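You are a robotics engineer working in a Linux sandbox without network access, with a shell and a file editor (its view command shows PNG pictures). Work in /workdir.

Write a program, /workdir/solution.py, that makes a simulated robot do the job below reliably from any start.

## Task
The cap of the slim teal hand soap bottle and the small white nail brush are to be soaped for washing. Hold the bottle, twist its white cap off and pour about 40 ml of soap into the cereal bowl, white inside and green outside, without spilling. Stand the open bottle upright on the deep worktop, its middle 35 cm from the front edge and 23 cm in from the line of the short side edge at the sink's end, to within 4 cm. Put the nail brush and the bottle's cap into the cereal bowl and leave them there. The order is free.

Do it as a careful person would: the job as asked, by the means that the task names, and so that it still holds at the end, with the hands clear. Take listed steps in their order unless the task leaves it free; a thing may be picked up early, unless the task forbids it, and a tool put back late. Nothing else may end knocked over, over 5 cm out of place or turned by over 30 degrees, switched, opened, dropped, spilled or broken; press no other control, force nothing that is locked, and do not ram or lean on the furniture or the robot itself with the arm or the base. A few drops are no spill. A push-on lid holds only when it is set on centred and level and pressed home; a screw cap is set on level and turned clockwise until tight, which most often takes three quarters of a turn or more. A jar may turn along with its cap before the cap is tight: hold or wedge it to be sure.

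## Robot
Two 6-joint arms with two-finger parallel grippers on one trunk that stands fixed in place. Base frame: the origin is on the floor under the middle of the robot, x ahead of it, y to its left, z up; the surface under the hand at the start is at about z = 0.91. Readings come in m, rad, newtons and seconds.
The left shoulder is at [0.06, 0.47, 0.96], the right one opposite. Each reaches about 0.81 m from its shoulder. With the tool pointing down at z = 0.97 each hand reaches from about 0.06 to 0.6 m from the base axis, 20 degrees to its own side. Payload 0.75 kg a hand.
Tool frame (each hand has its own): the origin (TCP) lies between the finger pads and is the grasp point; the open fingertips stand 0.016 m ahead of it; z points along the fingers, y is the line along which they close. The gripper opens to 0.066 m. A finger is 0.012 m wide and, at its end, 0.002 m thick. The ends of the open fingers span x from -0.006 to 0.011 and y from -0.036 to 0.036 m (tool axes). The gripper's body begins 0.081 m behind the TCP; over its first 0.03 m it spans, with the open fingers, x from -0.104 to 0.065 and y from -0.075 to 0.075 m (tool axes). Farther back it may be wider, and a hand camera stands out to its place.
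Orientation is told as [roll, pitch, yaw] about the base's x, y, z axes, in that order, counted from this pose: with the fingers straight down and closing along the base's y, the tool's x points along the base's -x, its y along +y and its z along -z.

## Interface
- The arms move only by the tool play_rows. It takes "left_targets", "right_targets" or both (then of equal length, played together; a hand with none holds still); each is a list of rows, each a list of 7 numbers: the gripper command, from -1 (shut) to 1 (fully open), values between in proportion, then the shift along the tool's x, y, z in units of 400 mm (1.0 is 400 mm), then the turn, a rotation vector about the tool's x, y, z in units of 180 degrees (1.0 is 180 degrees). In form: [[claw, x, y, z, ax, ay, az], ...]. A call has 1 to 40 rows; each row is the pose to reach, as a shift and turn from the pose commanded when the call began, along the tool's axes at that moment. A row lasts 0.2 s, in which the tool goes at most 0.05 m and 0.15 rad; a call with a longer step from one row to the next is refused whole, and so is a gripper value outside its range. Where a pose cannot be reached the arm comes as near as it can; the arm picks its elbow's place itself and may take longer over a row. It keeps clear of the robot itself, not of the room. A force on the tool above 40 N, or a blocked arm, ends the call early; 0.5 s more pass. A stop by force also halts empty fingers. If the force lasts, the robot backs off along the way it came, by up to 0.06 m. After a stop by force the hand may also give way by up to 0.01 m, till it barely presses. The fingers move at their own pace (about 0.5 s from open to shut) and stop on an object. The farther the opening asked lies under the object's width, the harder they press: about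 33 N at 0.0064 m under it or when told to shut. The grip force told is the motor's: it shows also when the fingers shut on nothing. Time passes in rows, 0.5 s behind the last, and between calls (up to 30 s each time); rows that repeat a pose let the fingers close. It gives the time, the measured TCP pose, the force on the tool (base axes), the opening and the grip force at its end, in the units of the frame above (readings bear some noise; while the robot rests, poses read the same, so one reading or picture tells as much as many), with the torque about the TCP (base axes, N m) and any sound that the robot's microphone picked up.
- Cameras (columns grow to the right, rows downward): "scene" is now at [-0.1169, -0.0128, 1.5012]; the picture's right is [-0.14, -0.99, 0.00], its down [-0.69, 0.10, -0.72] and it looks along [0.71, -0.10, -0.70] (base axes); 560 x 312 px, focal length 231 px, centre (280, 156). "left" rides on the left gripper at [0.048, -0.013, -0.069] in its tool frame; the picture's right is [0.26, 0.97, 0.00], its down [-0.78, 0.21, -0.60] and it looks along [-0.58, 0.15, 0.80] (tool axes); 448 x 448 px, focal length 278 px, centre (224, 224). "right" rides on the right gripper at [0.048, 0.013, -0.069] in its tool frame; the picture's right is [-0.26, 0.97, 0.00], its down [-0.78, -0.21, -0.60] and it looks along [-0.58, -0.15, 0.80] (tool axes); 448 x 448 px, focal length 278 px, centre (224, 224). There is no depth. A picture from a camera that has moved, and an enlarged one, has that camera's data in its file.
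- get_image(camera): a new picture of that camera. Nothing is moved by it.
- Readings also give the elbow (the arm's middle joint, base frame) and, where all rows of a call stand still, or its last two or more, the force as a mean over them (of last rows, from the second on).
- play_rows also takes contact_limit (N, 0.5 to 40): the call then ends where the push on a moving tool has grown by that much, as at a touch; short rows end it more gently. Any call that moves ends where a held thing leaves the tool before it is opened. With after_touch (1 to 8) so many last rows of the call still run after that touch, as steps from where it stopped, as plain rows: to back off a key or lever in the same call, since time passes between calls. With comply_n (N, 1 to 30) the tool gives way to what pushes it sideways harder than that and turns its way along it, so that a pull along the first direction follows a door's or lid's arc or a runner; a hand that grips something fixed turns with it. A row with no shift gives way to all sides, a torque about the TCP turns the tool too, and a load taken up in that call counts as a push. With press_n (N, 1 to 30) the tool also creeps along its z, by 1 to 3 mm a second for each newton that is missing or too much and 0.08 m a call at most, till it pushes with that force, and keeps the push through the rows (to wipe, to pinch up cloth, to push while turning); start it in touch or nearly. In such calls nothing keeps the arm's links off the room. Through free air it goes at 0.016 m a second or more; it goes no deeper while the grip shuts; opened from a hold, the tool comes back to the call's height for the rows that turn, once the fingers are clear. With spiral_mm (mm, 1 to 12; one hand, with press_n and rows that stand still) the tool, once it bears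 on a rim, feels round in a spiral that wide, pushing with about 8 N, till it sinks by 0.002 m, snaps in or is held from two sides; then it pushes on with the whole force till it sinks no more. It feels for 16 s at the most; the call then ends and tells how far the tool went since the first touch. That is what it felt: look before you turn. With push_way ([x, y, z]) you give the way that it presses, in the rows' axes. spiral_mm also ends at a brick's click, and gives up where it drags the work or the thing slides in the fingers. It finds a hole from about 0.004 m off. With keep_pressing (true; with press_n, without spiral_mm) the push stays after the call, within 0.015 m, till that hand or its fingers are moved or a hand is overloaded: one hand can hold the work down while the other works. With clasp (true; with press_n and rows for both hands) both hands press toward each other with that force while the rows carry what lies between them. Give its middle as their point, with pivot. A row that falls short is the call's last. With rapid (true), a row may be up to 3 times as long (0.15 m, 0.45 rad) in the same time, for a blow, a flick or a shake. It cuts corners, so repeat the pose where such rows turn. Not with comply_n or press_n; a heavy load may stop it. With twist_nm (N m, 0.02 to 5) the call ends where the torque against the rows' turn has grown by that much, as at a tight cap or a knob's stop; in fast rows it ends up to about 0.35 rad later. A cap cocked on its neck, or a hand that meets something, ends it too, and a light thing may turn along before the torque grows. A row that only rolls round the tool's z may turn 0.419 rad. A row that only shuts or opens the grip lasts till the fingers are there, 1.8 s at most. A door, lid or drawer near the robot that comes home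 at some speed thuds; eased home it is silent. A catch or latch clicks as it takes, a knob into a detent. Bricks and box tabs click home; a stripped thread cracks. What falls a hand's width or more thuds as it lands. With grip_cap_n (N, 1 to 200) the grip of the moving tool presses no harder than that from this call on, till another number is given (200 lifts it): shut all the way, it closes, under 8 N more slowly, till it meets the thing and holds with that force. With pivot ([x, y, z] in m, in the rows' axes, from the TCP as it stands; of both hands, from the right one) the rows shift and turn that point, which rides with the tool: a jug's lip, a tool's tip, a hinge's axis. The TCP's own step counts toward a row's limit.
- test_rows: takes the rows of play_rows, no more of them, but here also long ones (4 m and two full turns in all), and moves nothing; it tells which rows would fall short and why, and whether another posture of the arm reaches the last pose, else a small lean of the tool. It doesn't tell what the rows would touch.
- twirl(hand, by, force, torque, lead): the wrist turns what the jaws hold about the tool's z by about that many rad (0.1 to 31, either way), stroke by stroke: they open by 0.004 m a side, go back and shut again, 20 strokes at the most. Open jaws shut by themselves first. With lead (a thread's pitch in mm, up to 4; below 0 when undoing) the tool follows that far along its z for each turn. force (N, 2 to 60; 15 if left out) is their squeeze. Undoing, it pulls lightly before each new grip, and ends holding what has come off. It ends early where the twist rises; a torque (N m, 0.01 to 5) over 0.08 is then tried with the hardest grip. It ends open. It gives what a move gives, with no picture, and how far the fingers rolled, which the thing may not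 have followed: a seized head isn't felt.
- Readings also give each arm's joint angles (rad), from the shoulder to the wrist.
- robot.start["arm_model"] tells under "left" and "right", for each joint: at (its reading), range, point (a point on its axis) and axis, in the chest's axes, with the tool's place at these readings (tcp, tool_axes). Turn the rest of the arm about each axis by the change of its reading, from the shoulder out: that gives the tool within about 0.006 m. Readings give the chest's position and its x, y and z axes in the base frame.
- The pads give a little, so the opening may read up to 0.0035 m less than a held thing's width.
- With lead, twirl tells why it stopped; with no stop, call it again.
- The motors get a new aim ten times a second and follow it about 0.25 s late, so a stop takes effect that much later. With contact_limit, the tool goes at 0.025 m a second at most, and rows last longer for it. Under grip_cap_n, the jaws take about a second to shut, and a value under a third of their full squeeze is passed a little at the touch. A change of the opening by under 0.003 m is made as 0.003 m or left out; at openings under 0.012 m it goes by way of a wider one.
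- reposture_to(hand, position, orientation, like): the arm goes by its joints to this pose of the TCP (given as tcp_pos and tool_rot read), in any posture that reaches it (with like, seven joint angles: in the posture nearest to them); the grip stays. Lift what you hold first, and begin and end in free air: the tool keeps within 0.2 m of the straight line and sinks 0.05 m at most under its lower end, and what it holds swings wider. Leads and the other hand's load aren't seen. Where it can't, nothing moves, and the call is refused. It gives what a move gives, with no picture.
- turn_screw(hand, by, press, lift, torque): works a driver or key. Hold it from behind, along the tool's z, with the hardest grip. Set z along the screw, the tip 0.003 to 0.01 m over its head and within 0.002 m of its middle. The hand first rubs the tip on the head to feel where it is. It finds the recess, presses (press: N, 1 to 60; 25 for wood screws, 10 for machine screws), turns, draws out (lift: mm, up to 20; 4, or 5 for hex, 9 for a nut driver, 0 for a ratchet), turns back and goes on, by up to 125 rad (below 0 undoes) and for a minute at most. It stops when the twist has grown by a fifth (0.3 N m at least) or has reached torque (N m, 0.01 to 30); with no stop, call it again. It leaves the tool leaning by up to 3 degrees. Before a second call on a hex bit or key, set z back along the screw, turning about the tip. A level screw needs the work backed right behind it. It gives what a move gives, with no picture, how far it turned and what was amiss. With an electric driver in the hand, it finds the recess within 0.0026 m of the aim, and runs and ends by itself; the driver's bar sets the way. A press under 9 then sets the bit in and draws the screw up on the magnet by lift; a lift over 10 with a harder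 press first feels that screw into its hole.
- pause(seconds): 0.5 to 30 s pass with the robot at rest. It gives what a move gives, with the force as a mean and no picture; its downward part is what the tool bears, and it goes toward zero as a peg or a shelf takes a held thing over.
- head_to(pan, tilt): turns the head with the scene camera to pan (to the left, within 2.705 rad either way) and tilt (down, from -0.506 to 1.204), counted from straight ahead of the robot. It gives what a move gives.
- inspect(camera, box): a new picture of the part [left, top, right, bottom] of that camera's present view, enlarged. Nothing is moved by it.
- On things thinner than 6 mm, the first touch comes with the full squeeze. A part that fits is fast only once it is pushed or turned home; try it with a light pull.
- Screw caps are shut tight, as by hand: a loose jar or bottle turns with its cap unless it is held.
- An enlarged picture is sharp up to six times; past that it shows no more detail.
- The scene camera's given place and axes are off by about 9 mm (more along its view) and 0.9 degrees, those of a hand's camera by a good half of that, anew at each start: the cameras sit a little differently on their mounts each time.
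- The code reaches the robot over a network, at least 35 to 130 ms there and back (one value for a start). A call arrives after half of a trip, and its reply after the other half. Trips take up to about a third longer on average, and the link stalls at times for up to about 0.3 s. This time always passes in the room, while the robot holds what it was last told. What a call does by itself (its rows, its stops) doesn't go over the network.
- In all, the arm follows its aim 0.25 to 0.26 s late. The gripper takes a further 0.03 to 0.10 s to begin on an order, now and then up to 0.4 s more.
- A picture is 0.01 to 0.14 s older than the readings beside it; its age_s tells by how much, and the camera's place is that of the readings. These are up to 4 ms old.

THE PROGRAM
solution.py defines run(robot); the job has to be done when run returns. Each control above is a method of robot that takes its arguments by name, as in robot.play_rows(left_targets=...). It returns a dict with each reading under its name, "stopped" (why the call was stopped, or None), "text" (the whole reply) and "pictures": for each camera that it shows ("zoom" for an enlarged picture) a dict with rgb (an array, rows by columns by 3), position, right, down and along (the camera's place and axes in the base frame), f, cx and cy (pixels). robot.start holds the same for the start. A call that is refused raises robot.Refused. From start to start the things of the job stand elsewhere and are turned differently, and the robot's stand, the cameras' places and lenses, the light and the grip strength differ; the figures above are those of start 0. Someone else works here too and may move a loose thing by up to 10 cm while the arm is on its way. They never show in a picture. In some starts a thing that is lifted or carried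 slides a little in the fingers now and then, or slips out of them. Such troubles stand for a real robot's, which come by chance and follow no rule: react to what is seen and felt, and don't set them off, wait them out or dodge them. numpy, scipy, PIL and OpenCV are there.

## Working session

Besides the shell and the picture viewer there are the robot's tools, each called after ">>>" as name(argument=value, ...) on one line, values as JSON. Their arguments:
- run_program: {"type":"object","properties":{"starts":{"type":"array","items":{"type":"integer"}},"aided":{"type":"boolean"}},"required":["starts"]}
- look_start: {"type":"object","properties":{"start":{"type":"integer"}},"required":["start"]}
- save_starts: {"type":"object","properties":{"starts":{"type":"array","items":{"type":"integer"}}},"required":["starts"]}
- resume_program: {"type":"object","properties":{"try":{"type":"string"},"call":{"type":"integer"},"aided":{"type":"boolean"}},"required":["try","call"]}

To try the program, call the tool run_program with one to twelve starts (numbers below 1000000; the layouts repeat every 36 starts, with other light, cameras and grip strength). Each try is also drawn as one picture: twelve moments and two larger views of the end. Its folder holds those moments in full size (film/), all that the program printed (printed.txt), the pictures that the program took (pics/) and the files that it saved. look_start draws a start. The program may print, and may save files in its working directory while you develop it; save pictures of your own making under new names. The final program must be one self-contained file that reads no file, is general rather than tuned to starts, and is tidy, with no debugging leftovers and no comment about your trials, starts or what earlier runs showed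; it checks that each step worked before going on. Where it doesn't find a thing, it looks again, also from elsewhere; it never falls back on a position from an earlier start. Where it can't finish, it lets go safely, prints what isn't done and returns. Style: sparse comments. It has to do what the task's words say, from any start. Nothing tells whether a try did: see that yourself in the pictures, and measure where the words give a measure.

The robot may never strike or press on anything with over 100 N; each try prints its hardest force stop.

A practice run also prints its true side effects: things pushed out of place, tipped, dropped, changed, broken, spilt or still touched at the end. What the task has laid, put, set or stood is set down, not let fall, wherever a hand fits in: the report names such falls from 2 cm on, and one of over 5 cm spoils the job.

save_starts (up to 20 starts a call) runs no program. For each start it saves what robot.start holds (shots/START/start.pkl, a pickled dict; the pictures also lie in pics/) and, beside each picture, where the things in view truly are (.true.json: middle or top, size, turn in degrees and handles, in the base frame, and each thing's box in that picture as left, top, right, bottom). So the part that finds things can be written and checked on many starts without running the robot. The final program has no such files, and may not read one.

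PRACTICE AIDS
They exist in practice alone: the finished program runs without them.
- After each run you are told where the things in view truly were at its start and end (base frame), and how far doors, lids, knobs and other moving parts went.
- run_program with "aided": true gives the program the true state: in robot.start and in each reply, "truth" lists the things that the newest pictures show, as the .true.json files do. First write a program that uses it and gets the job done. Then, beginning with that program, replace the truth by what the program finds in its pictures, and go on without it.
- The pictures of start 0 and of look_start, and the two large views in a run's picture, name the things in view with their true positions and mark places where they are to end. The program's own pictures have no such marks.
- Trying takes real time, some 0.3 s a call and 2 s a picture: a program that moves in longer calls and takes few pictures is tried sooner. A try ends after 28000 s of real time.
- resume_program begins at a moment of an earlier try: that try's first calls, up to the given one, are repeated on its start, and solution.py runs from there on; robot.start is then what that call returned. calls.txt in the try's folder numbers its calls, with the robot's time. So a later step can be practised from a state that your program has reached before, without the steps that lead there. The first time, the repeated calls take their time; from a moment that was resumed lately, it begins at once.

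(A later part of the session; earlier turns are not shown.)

View /workdir/v/b.png

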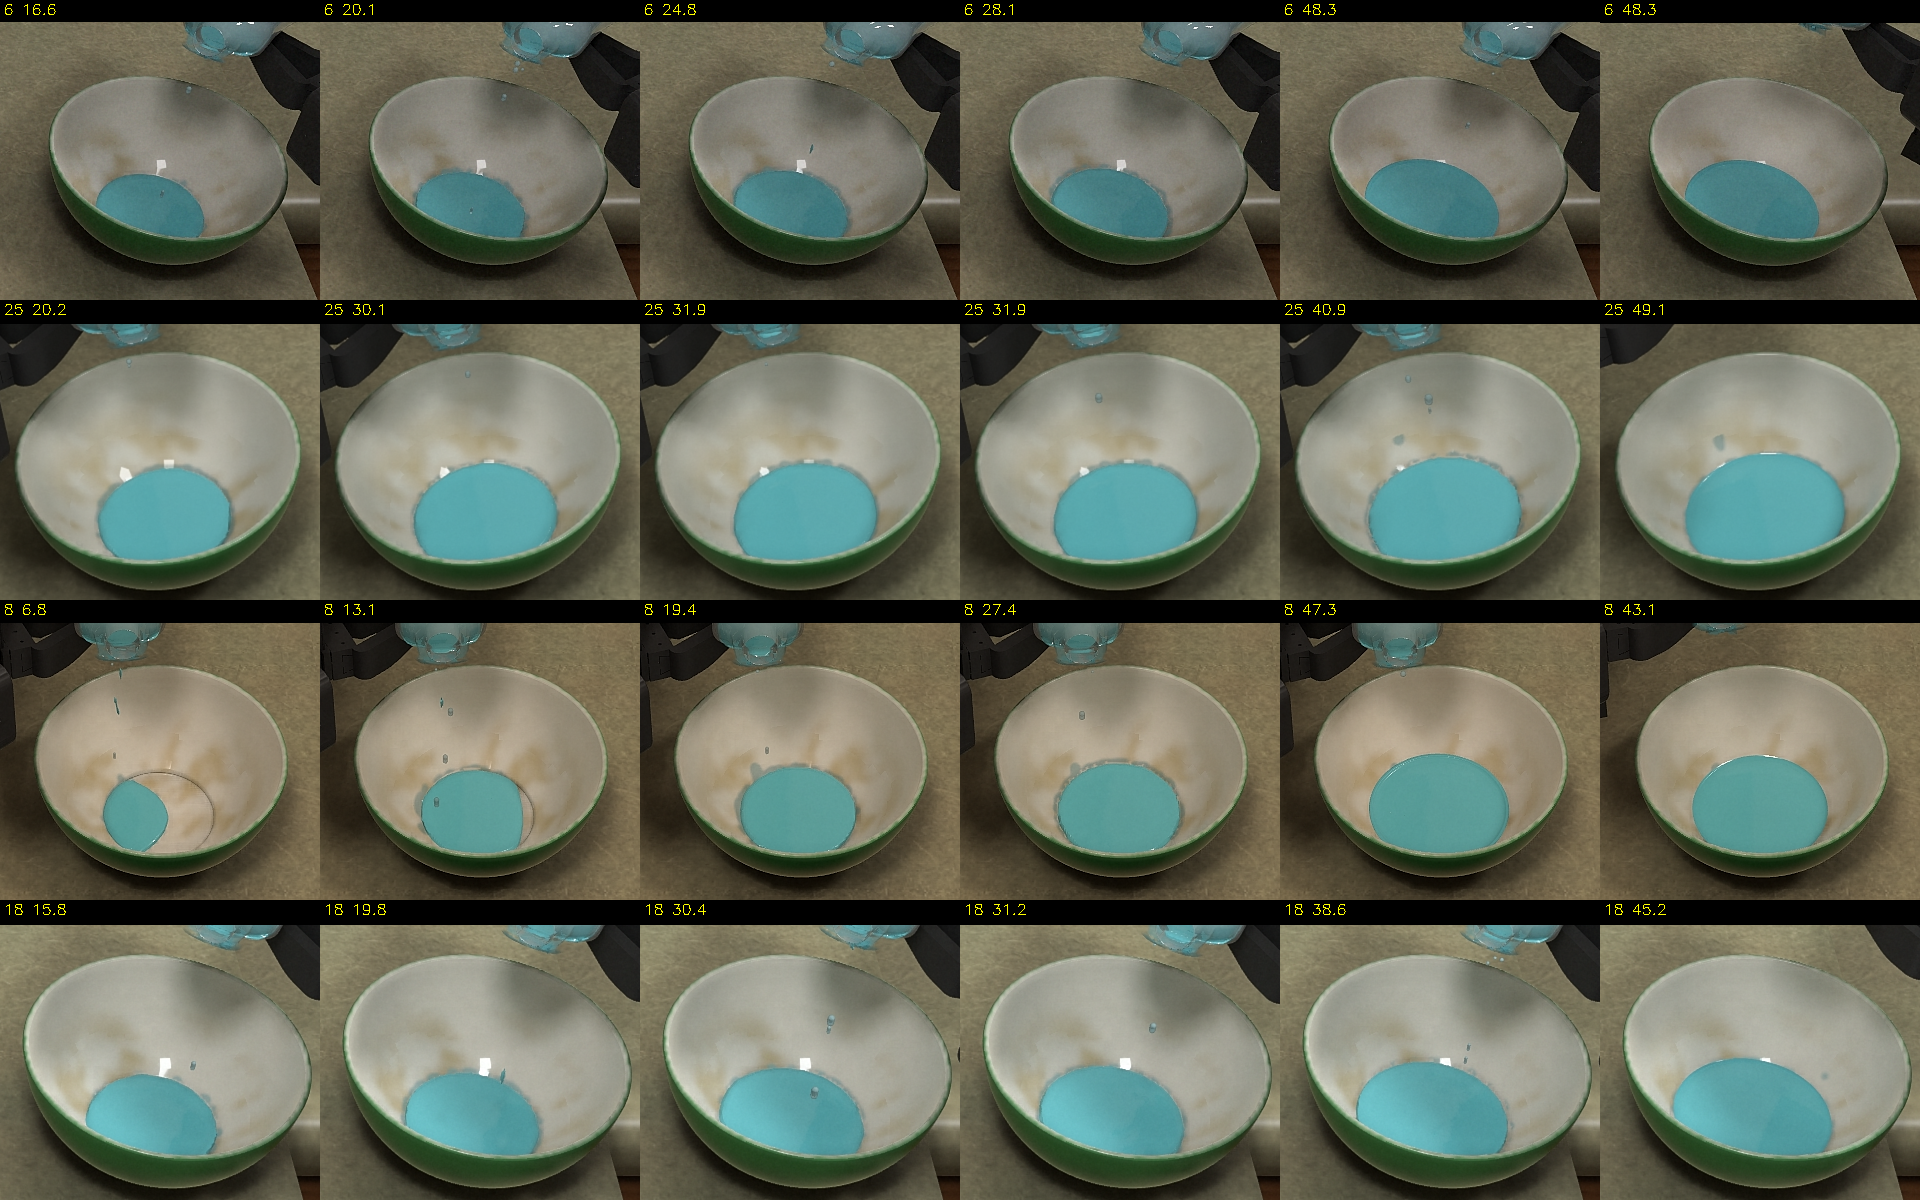

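```bash
cd /workdir; ls; wc -l src/*; cat build.sh; cat src/j_job.py
```

```text
__pycache__
build.sh
cal9.pkl
dev.py
e2.py
e3.py
e4.py
e5.py
e6.py
e7.py
ed.py
exp1.py
hb.pkl
held22.pkl
lay.py
layouts.pkl
lg.py
lst.py
lst2.py
mont.py
off.pkl
old
pics
runs
sc.pkl
shots
sim.py
sim0.txt
sim1.txt
solution.py
src
start0
t1.py
t10.py
t11.py
t12.py
t13.py
t14.py
t15.py
t16.py
t17.py
t18.py
t19.py
t2.py
t20.py
t21.py
t22.py
t23.py
t24.py
t25.py
t26.py
t27.py
t28.py
t29.py
t3.py
t30.py
t31.py
t32.py
t33.py
t34.py
t35.py
t36.py
t37.py
t38.py
t39.py
t4.py
t40.py
t41.py
t42.py
t43.py
t5.py
t6.py
t7.py
t8.py
t9.py
v
   194 src/a_kin.py
   147 src/b_arm.py
   200 src/c_cam.py
    38 src/d_cal.py
   151 src/e_things.py
   200 src/f_find.py
   189 src/g_room.py
   210 src/h_plan.py
   114 src/i_seek.py
   578 src/j_job.py
   142 src/x_dev.py
  2163 total
#!/bin/bash
cd /workdir; cat src/[a-k]_*.py > solution.py; [ "$1" = final ] || cat src/x_dev.py >> solution.py; python3 -m py_compile solution.py && wc -l solution.py


# ---------------------------------------------------------------- the job

SIGHTS = np.array([PARK, [0.15, -0.35, 1.85, 0.9, 0.9, -0.6], [0.3, -0.45, 1.95, 0.0, 0.45, 1.2],
                   [0.2, -0.3, 2.2, -0.9, -0.6, 0.8], [0.0, -0.5, 2.3, 0.0, -0.5, -0.5]])
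HEAD_POSES = ((0.0, 0.75), (-0.3, 0.85), (0.25, 0.65))
LEAST_WIDTH = 0.009
ATTEMPTS = 6


class Spout:
    """Tips the held bottle with its lip over the bowl."""

    def __init__(self, body, bottle, bowl, style):
        self.body, self.bottle, self.bowl, self.style = body, bottle, bowl, style
        self.tilt = 0.0

    def poses(self, tilts):
        return pouring(self.bowl, self.bottle.hold, self.style, tilts)

    def play(self, tilts):
        hand, arm = self.bottle.hand, self.body.arms[self.bottle.hand]
        back = self.poses(np.linspace(tilts[-1], 0, 8))
        self.tilt, arm.way_out = tilts[-1], [back[k] for k in range(1, 8) if tilts[-1] > 0]
        self.body.play(hand, solve_arm(hand, self.poses(tilts), arm.aim[4]))

    def tip(self, tilt):
        self.play(np.linspace(self.tilt, tilt, int(abs(tilt - self.tilt) / 0.08) + 2)[1:])

    def dip(self, tilt):
        """Tips to a tilt for a second, and back to where nothing runs."""
        if tilt - self.tilt > 10 * DEGREE:
            self.tip(tilt - 7 * DEGREE)
        self.play(tilt - DEGREE * np.array([4, 1.5, 0, 0, 0, 0, 0, 0, 3.5, 7, 7]))


class Job:
    def __init__(self, robot):
        self.body = Body(robot)
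        self.arms, self.eyes = self.body.arms, Eyes(self.body)
        self.bowl, self.bottle, self.cap, self.brush = Bowl(), Bottle(), Cap(), Brush()
        self.room = Room(self.arms, self.bowl, [self.bottle, self.cap, self.brush])
        self.plan, self.finder = Planner(self.room, self.eyes), Finder(self.room, self.eyes)
        self.ready = self.checked = False
        self.poured, self.flow_tilt = 0.0, 70 * DEGREE

    # ------------------------------------------------------------ getting about

    def go(self, hand, q):
        """Goes to a posture; on the way down among the things, it looks at them after every few centimetres."""
        arm = self.arms[hand]
        if arm.in_step and np.abs(q - arm.aim).max() < 1e-3:
            return
        path = self.room.route(hand, q)
        steps = np.diff(tool_at(hand, np.vstack([arm.aim, path])).p, axis=0)
        among = np.any([self.room.could_meet(hand, path, t) for t in self.room.on_worktop() if self.ready], 0)
        looks = np.ceil(np.cumsum(np.linalg.norm(steps, axis=1) * among * (steps[:, 2] < 0.002)) / 0.08)
        for k, part in enumerate(np.split(path, np.flatnonzero(np.diff(looks)) + 1)):
            if k:
                self.watch_things(hand, part)
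            self.body.follow(hand, part)

    def watch_things(self, hand, path):
        """Makes sure that what stands near a path is still there; if not, the way out is upward."""
        arm = self.arms[hand]
        for thing in self.room.on_worktop():
            if not thing.astray and self.room.could_meet(hand, path, thing).any() and self.finder.moved(thing, hand):
                thing.astray, above = True, arm.aimed().shifted(0.07 * UP)
                if track(hand, through([arm.aimed(), above]), arm.aim[4], 0.0) is not None:
                    arm.way_out = [above]
                raise Trouble(f"the {thing.name} has been moved")

    def park(self, *hands):
        for hand in sorted(hands, key=lambda h: self.bottle.hand == h):
            self.go(hand, self.plan.out_of_way(hand) if self.bottle.hand == hand else PARK)

    def leave(self, hand):
        """Backs out of a tight place."""
        arm = self.arms[hand]
        poses, arm.way_out = arm.way_out, []
        if poses:
            self.body.move(hand, *poses, step=0.015)

    # ------------------------------------------------------------ looking

    def look_from_hand(self, hand, point, yaw=None):
        way = self.plan.viewpoint(hand, point, bearing(point - SHOULDER[hand]) if yaw is None else yaw)
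        if way:
            self.park(OTHER[hand])
            self.go(hand, way.joints[0])
            return self.eyes.look(hand)

    def free_hands(self):
        return [hand for hand in HANDS if not self.room.load(hand)]

    def sightings(self, thing):
        """Where it was and all over the worktop: from the head, again with the arms out of the way, from the hands."""
        finder = self.finder
        yield thing.pose and finder.from_head(thing, thing.pose.p)
        yield (thing.astray or not thing.pose) and finder.scan(thing)
        self.park(*HANDS)
        yield thing.pose and finder.from_head(thing, thing.pose.p) or finder.scan(thing)
        places = [self.room.corner + [x, y, 0] for x, y in ((0.22, 0.15), (0.22, 0.45), (0.35, 0.3))]
        for place, hand in product(([thing.pose.p] if thing.pose else []) + places, self.free_hands()):
            view = self.look_from_hand(hand, place + 0.03 * UP)
            yield view and (finder.spot(view, thing, place, 0.06) or finder.scan(thing, view))

    def find(self, thing):
        pose = next((pose for pose in self.sightings(thing) if pose), None)
        if not pose:
            thing.pose = None
            raise Trouble(f"the {thing.name} can't be seen")
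        thing.seen_at(pose)

    def review(self):
        """Follows the things on the worktop; one that doesn't show is hidden, unless its place is bare."""
        for thing in sorted(self.room.on_worktop(), key=lambda thing: not thing.astray):
            view = self.finder.close_up(thing, thing.pose.p)
            pose = self.finder.spot(view, thing, thing.pose.p, 0.04)
            if pose:
                thing.seen_at(pose)
            elif thing.astray or self.finder.vacated(view, thing):
                thing.astray = True
                self.find(thing)
        if not self.bowl.pose:
            self.find(self.bowl)

    def confirm(self, thing, hand, found_at):
        """Makes sure that a thing stands as it did. From so near, a hand judges the bottle's distance badly."""
        finder = self.finder
        pose = thing is not self.bottle and finder.respot(self.eyes.look(hand), thing)
        if pose:
            return thing.seen_at(pose)
        pose = finder.from_head(thing, thing.pose.p, 0.08)
        if pose and min(span(pose.p, found_at), span(pose.p, thing.pose.p)) < 0.008:
            return
        if pose or thing is not self.bottle or not finder.respot(self.eyes.look(hand), thing):
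            thing.astray = True
            raise Trouble(f"the {thing.name} isn't where it was")

    # ------------------------------------------------------------ getting ready

    def survey(self):
        for hand in HANDS:
            self.body.reposture(hand, PARK)
        for pan, tilt in HEAD_POSES:
            self.room.corner = find_corner(self.eyes.face(pan, tilt))
            if self.room.corner is not None:
                break
        else:
            raise Trouble("the worktop's corner can't be seen")
        self.bowl.pose = self.finder.scan(self.bowl)
        if self.bowl.pose:
            self.range_head()
        for thing in (self.bottle, self.brush):
            thing.pose = self.finder.scan(thing)
        self.room.chart(self.eyes.whole, self.room.corner)

    def range_head(self):
        """Shifts the head's camera along its line of sight till the bowl shows at its true size."""
        view = self.eyes.zoom(self.bowl.pose.p + 0.04 * UP, 0.3)
        pose, share = fit_rim(view, self.bowl.pose)
        if share > 0.8:
            sight = pose.p + RIM_HEIGHT * UP - view.pose.p
            shift = sight * (TABLE - pose.p[2]) / sight[2]
            self.eyes.shift_head(shift)
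            self.bowl.pose, corner = pose.shifted(shift), find_corner(self.eyes.whole)
            self.room.corner = self.room.corner if corner is None else corner

    def calibrate(self, hand):
        """Finds the joints' offsets and the camera's place from pictures of the room."""
        arm, shots = self.arms[hand], []
        for q in SIGHTS:
            self.go(hand, q)
            shots.append((arm.joints() - arm.zero, self.eyes.raw(hand)))
            if len(shots) == 1:
                tool = arm.reading()
        zero, turned = fit_joint_zeros(hand, shots)
        arm.aim, arm.zero = arm.aim + zero - arm.zero, zero
        self.eyes.mount[hand] = Pose(fit_mount([view for _, view in shots], tool), turned)

    def align_head(self):
        """Shifts the head's camera so that it sees the bowl where the hands see it."""
        shifts = []
        for hand in HANDS:
            view = self.bowl.pose and self.look_from_hand(hand, self.bowl.pose.p + RIM_HEIGHT * UP)
            pose = view and self.finder.spot(view, self.bowl, self.bowl.pose.p, 0.025)
            if pose and span(pose.p, self.bowl.pose.p) < 0.025:
                shifts.append(pose.p - self.bowl.pose.p)
        shift = np.sum(shifts, 0) / (len(shifts) + 0.4) * np.ones(3)
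        self.eyes.shift_head(shift)
        for thing in self.room.on_worktop():
            thing.pose = thing.pose.shifted(shift)
        self.room.chart(self.eyes.whole, self.room.corner + shift)

    def prepare(self):
        self.survey()
        for hand in HANDS:
            self.calibrate(hand)
            self.park(hand)
        self.align_head()
        self.ready = True
        for thing in (self.bowl, self.bottle, self.brush):
            if not thing.pose:
                self.find(thing)
                self.room.chart(self.eyes.whole, self.room.corner)

    # ------------------------------------------------------------ picking and placing

    def pick(self, thing, hand, options):
        body, arm, found_at = self.body, self.arms[hand], thing.pose.p
        self.park(OTHER[hand])
        picks = self.plan.picks(thing, thing.pose, hand, options)
        if picks and thing is self.bottle:
            view = self.look_from_hand(hand, thing.pose.apply(thing.middle), bearing(picks[0][0].poses.R[0, :, 2]))
            thing.seen_at(view and self.finder.spot(view, thing, thing.pose.p, 0.04) or thing.pose)
            picks = self.plan.picks(thing, thing.pose, hand, options)
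        if not picks:
            raise Trouble(f"the {hand} hand has no way to take the {thing.name}")
        way, grasp = picks[0]
        body.set_grip(hand, thing.opening)
        self.go(hand, way.joints[0])
        arm.way_out = [way.poses[0]]
        body.settle(hand, 0.003)
        for back in (0.04, 0.0):
            self.watch_things(hand, way.joints)
            self.confirm(thing, hand, found_at)
            tool = thing.pose * grasp.tool
            body.move(hand, tool.backed(back + 0.03), tool.backed(back))
            body.settle(hand)
        if not LEAST_WIDTH < body.set_grip(hand, 0.0) < thing.loose_opening:
            raise Trouble(f"the fingers didn't shut well on the {thing.name}")
        thing.hand, thing.hold, thing.held_by, thing.held_width = hand, grasp.hold, grasp.kind, arm.width()
        arm.way_out = [tool.shifted(thing.lift * UP)]
        self.leave(hand)
        self.check_hold(thing)

    def check_hold(self, thing):
        if self.arms[thing.hand].width() < LEAST_WIDTH:
            raise Trouble(f"the {thing.name} has slipped out")

    def check_seat(self):
        """Looks whether the bottle has slid in the fingers. As it tapers, even a small slide changes their opening."""
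        bottle, width = self.bottle, self.arms[self.bottle.hand].width()
        self.check_hold(bottle)
        hold = self.finder.hold_of(bottle)
        if not hold:
            return
        slide = np.linalg.norm(hold.apply(bottle.middle) - bottle.hold.apply(bottle.middle))
        swing = np.linalg.norm(rot_vector(hold.R @ bottle.hold.R.T))
        if max(slide / 0.012, swing / (6 * DEGREE)) > (1.0 if abs(width - bottle.held_width) > 0.001 else 2.2):
            bottle.hold, bottle.held_width, fingers = hold, width, hold.inv().p
            if abs(fingers[0]) > 0.015 or fingers[2] > 0.112:
                bottle.held_by = None
            raise Trouble("the bottle has slid in the fingers")

    def lower(self, hand, tool):
        """Goes down in steps till the worktop holds the hand back; gives the last pose aimed at."""
        arm, heights = self.arms[hand], []
        for depth in np.arange(-0.016, 0.04, 0.008):
            self.body.move(hand, tool.shifted(-depth * UP), step=0.006)
            heights.append(arm.pose().p[2] - tool.p[2])
            sunk = -np.diff(heights)
            if len(sunk) and sunk[-1] < 0.004 and heights[-1] < 0.007 or len(sunk) > 1 and sunk[-2:].sum() < 0.006:
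                break
        return arm.aimed()

    def put_down(self, thing, way):
        body, hand, arm = self.body, thing.hand, self.arms[thing.hand]
        tool = way.poses[-1].shifted(-thing.lift * UP)
        self.park(OTHER[hand])
        self.go(hand, way.joints[-1])
        arm.way_out = [way.poses[-1]]
        body.settle(hand)
        self.watch_things(hand, way.joints)
        self.check_seat() if thing is self.bottle else self.check_hold(thing)
        pressed = self.lower(hand, tool)
        self.check_hold(thing)
        thing.pose, thing.hand = self.plan.left_at(thing, tool * thing.hold), None
        arm.way_out = [pressed.shifted(0.012 * UP), way.poses[0]]
        body.set_grip(hand, thing.opening)
        self.leave(hand)

    def takers(self, thing, finish, options):
        """For each hand, the grasps with which it can finish, as {(hand, kind): score}."""
        ways = {(hand, kind): finish(hand, thing, grasp.hold)
                for hand in HANDS for kind, grasp in {g.kind: g for g in options}.items()}
        return {key: way.score for key, way in ways.items() if way}

    def relay(self, thing, options, scores):
        """A way to put a held thing down where the hand that can best finish with it can take it, or None."""
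        for slack in (0.25, 2.0):
            least = max(scores.values(), default=0) - slack
            takers = [(hand, [g for g in options if scores.get((hand, g.kind), -9) > least]) for hand in HANDS]
            way = self.plan.aside(thing.hand, thing, thing.hold, takers if scores else [(thing.hand, thing.grasps)])
            if way:
                return way

    def fetch(self, thing, finish, options):
        """Gets the thing into a hand that can finish with it, by way of the worktop if need be; gives that way."""
        for relays in range(3):
            if not thing.hand:
                self.find(thing)
            scores = self.takers(thing, finish, options)
            if not scores:
                raise Trouble(f"no hand has a way to finish with the {thing.name}")
            enough = min(max(scores.values()) - 0.3, 0.1) - relays
            if not thing.hand:
                self.pick(thing, *self.choose_pick(thing, {key for key in scores if scores[key] > enough}, scores))
            fits = thing is self.cap or any(thing.held_by == g.kind for g in options)
            way = fits and finish(thing.hand, thing, thing.hold)
            relay = not (way and way.score > enough) and self.relay(thing, options, scores)
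            if way and not relay:
                return way
            if not relay:
                break
            self.put_down(thing, relay)
        raise Trouble(f"the {thing.name} can't be brought where it has to go")

    def choose_pick(self, thing, finishing, scores):
        """A free hand and its grasps: such as can finish, or else any that lift the thing."""
        picks = [pick for hand in self.free_hands() for pick in self.plan.picks(thing, thing.pose, hand, thing.grasps)]
        if not picks:
            raise Trouble(f"no hand has a way to take the {thing.name}")

        def worth(pick):
            way, key = pick[0], (pick[0].hand, pick[1].kind)
            return min(way.score, 0.6) * 2 + (1 + 0.5 * scores[key] if key in finishing else 0) + 0.1 * way.score

        way, grasp = max(picks, key=worth)
        direct = (way.hand, grasp.kind) in finishing
        return way.hand, [g for g in thing.grasps if not direct or (way.hand, g.kind) in finishing]

    # ------------------------------------------------------------ the cap

    def reach_cap(self, hand, seat):
        """Brings the open fingers down to the cap by sight; gives the tool's pose there in the holder's frame."""
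        body = self.body
        self.arms[hand].way_out = [seat.backed(0.06)]
        for reach, back in ((0.025, 0.025), (0.005, 0.01)):
            body.settle(hand)
            shift, share = fit_cap(self.eyes.look(hand), seat * CAP_GRASP.inv() * CAP_SEAT, reach)
            if share < 0.4:
                raise Trouble("the cap can't be seen on the bottle")
            seat = seat.shifted(shift)
            body.move(hand, seat.backed(back + 0.015), seat.backed(back), step=0.008)
        return self.arms[OTHER[hand]].pose().inv() * seat

    def twist_off(self, hand, seat_in_holder):
        body, arm, holder = self.body, self.arms[hand], self.arms[OTHER[hand]]

        def rolled(angle, back=0.0):
            return (seat * Pose(np.zeros(3), turn(UP, angle))).backed(back)

        def apart():
            return (holder.pose().p - arm.pose().p) @ seat.R[:, 2]

        for stroke in range(8):
            seat = (holder.pose() * seat_in_holder).backed(min(0.001 * stroke, 0.003))
            body.move(hand, rolled(CAP_STROKE), step=0.005, angle=0.14)
            arm.way_out = [rolled(CAP_STROKE, 0.06)]
            body.settle(hand)
            if not 0.021 < body.set_grip(hand, 0.0) < 0.03:
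                raise Trouble("the fingers didn't shut well on the cap")
            body.move(hand, rolled(-CAP_STROKE, 0.001), angle=0.12)
            arm.way_out = [rolled(-CAP_STROKE, 0.06)]
            if stroke >= 2:
                before = apart()
                body.move(hand, rolled(-CAP_STROKE, 0.024), step=0.006)
                if apart() - before > 0.012 and arm.width() > 0.021:
                    return
                if arm.width() < 0.021:
                    raise Trouble("the fingers slid off the cap")
                body.move(hand, rolled(-CAP_STROKE))
            body.set_grip(hand, CAP_OPENING)
        raise Trouble("the cap doesn't come off")

    def uncap(self):
        body, bottle = self.body, self.bottle
        self.fetch(bottle, self.plan.pour, POURING_GRASPS)
        holder, hand = bottle.hand, OTHER[bottle.hand]
        way = self.plan.uncap(holder, bottle, bottle.hold)
        if not way:
            bottle.held_by = None
            raise Trouble("there is no room to unscrew the cap")
        self.park(hand)
        self.go(holder, way.joints[0])
        body.settle(holder)
        body.hold_still(holder)
        self.check_seat()
        body.set_grip(hand, 0.054)
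        self.go(hand, way.poses.joints[0])
        try:
            self.twist_off(hand, self.reach_cap(hand, way.poses.poses))
        except Trouble:
            bottle.held_by = None
            raise
        bottle.lose_cap()
        self.cap.hand, self.cap.hold = hand, CAP_GRASP.inv() * CAP_SEAT
        self.leave(hand)

    # ------------------------------------------------------------ the soap

    def soap_poured(self, spout):
        """The millilitres in the bowl; where the bottle hides the puddle, it is tipped farther back."""
        self.check_hold(self.bottle)
        ml = self.finder.gauge(self.bottle)
        if ml is None:
            spout.tip(30 * DEGREE)
            ml = self.finder.gauge(self.bottle)
        if ml is None:
            raise Trouble("the puddle can't be watched")
        return ml

    def pour(self):
        """The soap is slow to show, so it is poured in dashes that get smaller, and measured after each."""
        body, bottle = self.body, self.bottle
        self.park(*HANDS)
        self.find(self.bowl)
        way = self.fetch(bottle, self.plan.pour, POURING_GRASPS)
        self.park(OTHER[bottle.hand])
        self.go(bottle.hand, way.joints[0])
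        self.watch_things(bottle.hand, way.joints)
        self.check_seat()
        spout = Spout(body, bottle, self.bowl.pose, way.poses)
        spout.tip(45 * DEGREE)
        body.settle(bottle.hand, 0.003)
        self.poured = self.soap_poured(spout)
        self.flow_tilt -= 3 * DEGREE
        while self.poured < DOSE_ML - 2 and self.flow_tilt < POUR_TILTS[-1]:
            self.flow_tilt += DEGREE * np.interp(self.poured, [0.5, 2, 13, 28], [2.0, 1.0, 0.6, 0.25])
            spout.dip(self.flow_tilt)
            self.poured = self.soap_poured(spout)
        spout.tip(spout.tilt - 10 * DEGREE)
        body.call("pause", seconds=2.0)
        self.poured = self.soap_poured(spout)
        spout.tip(0.0)
        body.call("pause", seconds=1.5)
        if self.poured < DOSE_ML - 5:
            raise Trouble("too little soap comes out")

    # ------------------------------------------------------------ putting things in their places

    def goal(self):
        return self.room.corner + GOAL_FROM_CORNER

    def goal_crowded(self):
        """Whether the bottle at its place would hem in a thing that has yet to be taken."""
        return any(span(thing.pose.p, self.goal()) < 0.15 for thing in self.room.standing_things(self.bottle))

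    def stand_bottle(self):
        bottle, finish = self.bottle, self.plan.to_goal
        way = bottle.hand and not self.goal_crowded() and finish(bottle.hand, bottle, bottle.hold)
        if bottle.hand and not (way and way.score > 0.1):
            relay = self.relay(bottle, BODY_GRASPS, self.takers(bottle, finish, BODY_GRASPS))
            if relay:
                return self.put_down(bottle, relay)
        self.put_down(bottle, way or self.fetch(bottle, finish, BODY_GRASPS))
        self.park(*HANDS)
        self.find(bottle)

    def sink(self, thing):
        """Lays a thing in the bowl."""
        body, finder = self.body, self.finder
        way = self.fetch(thing, self.plan.into_bowl, thing.grasps)
        hand, planned = thing.hand, self.bowl.pose.p
        self.park(OTHER[hand])
        self.go(hand, way.joints[0])
        body.settle(hand)
        self.check_hold(thing)
        if not (finder.follow_rim(self.eyes.look(hand)) or finder.follow_rim(finder.close_up(self.bowl, planned))):
            self.bowl.astray = True
            raise Trouble("the bowl isn't where it was")
        poses = way.poses.shifted(self.bowl.pose.p - planned)
        self.arms[hand].way_out = [poses[0]]
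        body.move(hand, poses[0], poses[-1].shifted(0.012 * UP))
        body.settle(hand, 0.002, 2)
        body.move(hand, poses[-1], step=0.005)
        self.check_hold(thing)
        thing.hand = None
        body.set_grip(hand, thing.loose_opening)
        self.check_sunk(thing, hand, poses[-1] * thing.hold)

    def check_sunk(self, thing, hand, let_go_at):
        """Backs out of the bowl and looks whether the thing lies in it."""
        def views():
            yield self.eyes.look(hand)
            self.park(hand)
            yield self.finder.close_up(self.bowl, self.bowl.pose.p)
            for other in self.free_hands():
                yield self.look_from_hand(other, self.bowl.pose.p + 0.02 * UP)

        thing.sunk_at, thing.pose = self.plan.sunk_at(thing, let_go_at), None
        self.leave(hand)
        if not any(view and lies_in_soap(view, self.bowl.pose, thing) for view in views()):
            thing.sunk_at = None
            thing.fall()
            raise Trouble(f"the {thing.name} doesn't show in the bowl")

    def check_result(self):
        self.park(*HANDS)
        self.review()
        self.find(self.bottle)
        self.checked = self.bottle_placed()

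    # ------------------------------------------------------------ the order of things

    def bottle_placed(self):
        bottle = self.bottle
        return not bottle.capped and not bottle.hand and bottle.pose and span(bottle.pose.p, self.goal()) < 0.032

    def undone(self):
        """What is left to do, as (words, step) pairs: those that go in order, and those that don't."""
        bottle, cap, brush = self.bottle, self.cap, self.brush
        first = [("looking round", not self.ready, self.prepare),
                 ("unscrewing the cap", bottle.capped, self.uncap),
                 ("pouring the soap", self.poured < DOSE_ML - 5, self.pour)]
        later = [("standing the bottle in its place", bottle, self.stand_bottle),
                 ("putting the cap in the bowl", cap, lambda: self.sink(cap)),
                 ("putting the nail brush in the bowl", brush, lambda: self.sink(brush))]
        later = [entry for entry in later if not (self.bottle_placed() if entry[1] is bottle else entry[1].sunk_at)]
        later.sort(key=lambda entry: (not entry[1].hand, entry[1] is bottle and self.ready and self.goal_crowded()))
        if not later and not self.checked:
            later = [("checking the result", None, self.check_result)]
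        return [(words, step) for words, due, step in first if due], [(words, step) for words, _, step in later]

    def recover(self):
        """Lets go of what isn't properly held and backs both hands out."""
        for hand in sorted(HANDS, key=lambda h: self.bottle.hand == h):
            arm, load = self.arms[hand], self.room.load(hand)
            lost = load and arm.width() < LEAST_WIDTH and load[0]
            if lost:
                lost.pose, lost.hand = self.plan.left_at(lost, arm.pose() * lost.hold), None
                lost.fall()
            if not self.room.load(hand) and arm.opening() < LEAST_WIDTH:
                self.body.set_grip(hand, 0.054)
            if not arm.in_step:
                self.body.reposture(hand, arm.joints())
            self.leave(hand)
            if lost and lost is not self.bottle and span(lost.pose.p, self.bowl.pose.p) < RIM_RADIUS:
                self.check_sunk(lost, hand, lost.pose)

    def withdraw(self, hand):
        """Sets down what the hand still holds and takes it out of the way."""
        load = self.room.load(hand)
        way = load and self.plan.aside(hand, *load, takers=())
        if way:
            self.put_down(load[0], way)
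        self.park(hand)

    def attempt(self, words, *steps):
        try:
            self.recover()
            for step in steps:
                step()
            return True
        except Trouble as trouble:
            print(f"Trouble in {words}: {trouble}")
            return False

    def run(self):
        failures = Counter()
        for _ in range(40):
            first, later = self.undone()
            steps = [step for step in first[:1] or later if failures[step[0]] < ATTEMPTS]
            if not steps:
                break
            words, step = min(steps, key=lambda step: failures[step[0]] // 2)
            failures[words] += not self.attempt(words, *[self.review] * self.ready, step)
        for hand in sorted(HANDS * 2, key=lambda h: self.bottle.hand != h):
            self.attempt("taking the hands away", lambda: self.withdraw(hand))
        for words, _ in sum(self.undone(), []):
            print("Not done:", words)


def run(robot):
    Job(robot).run()
```

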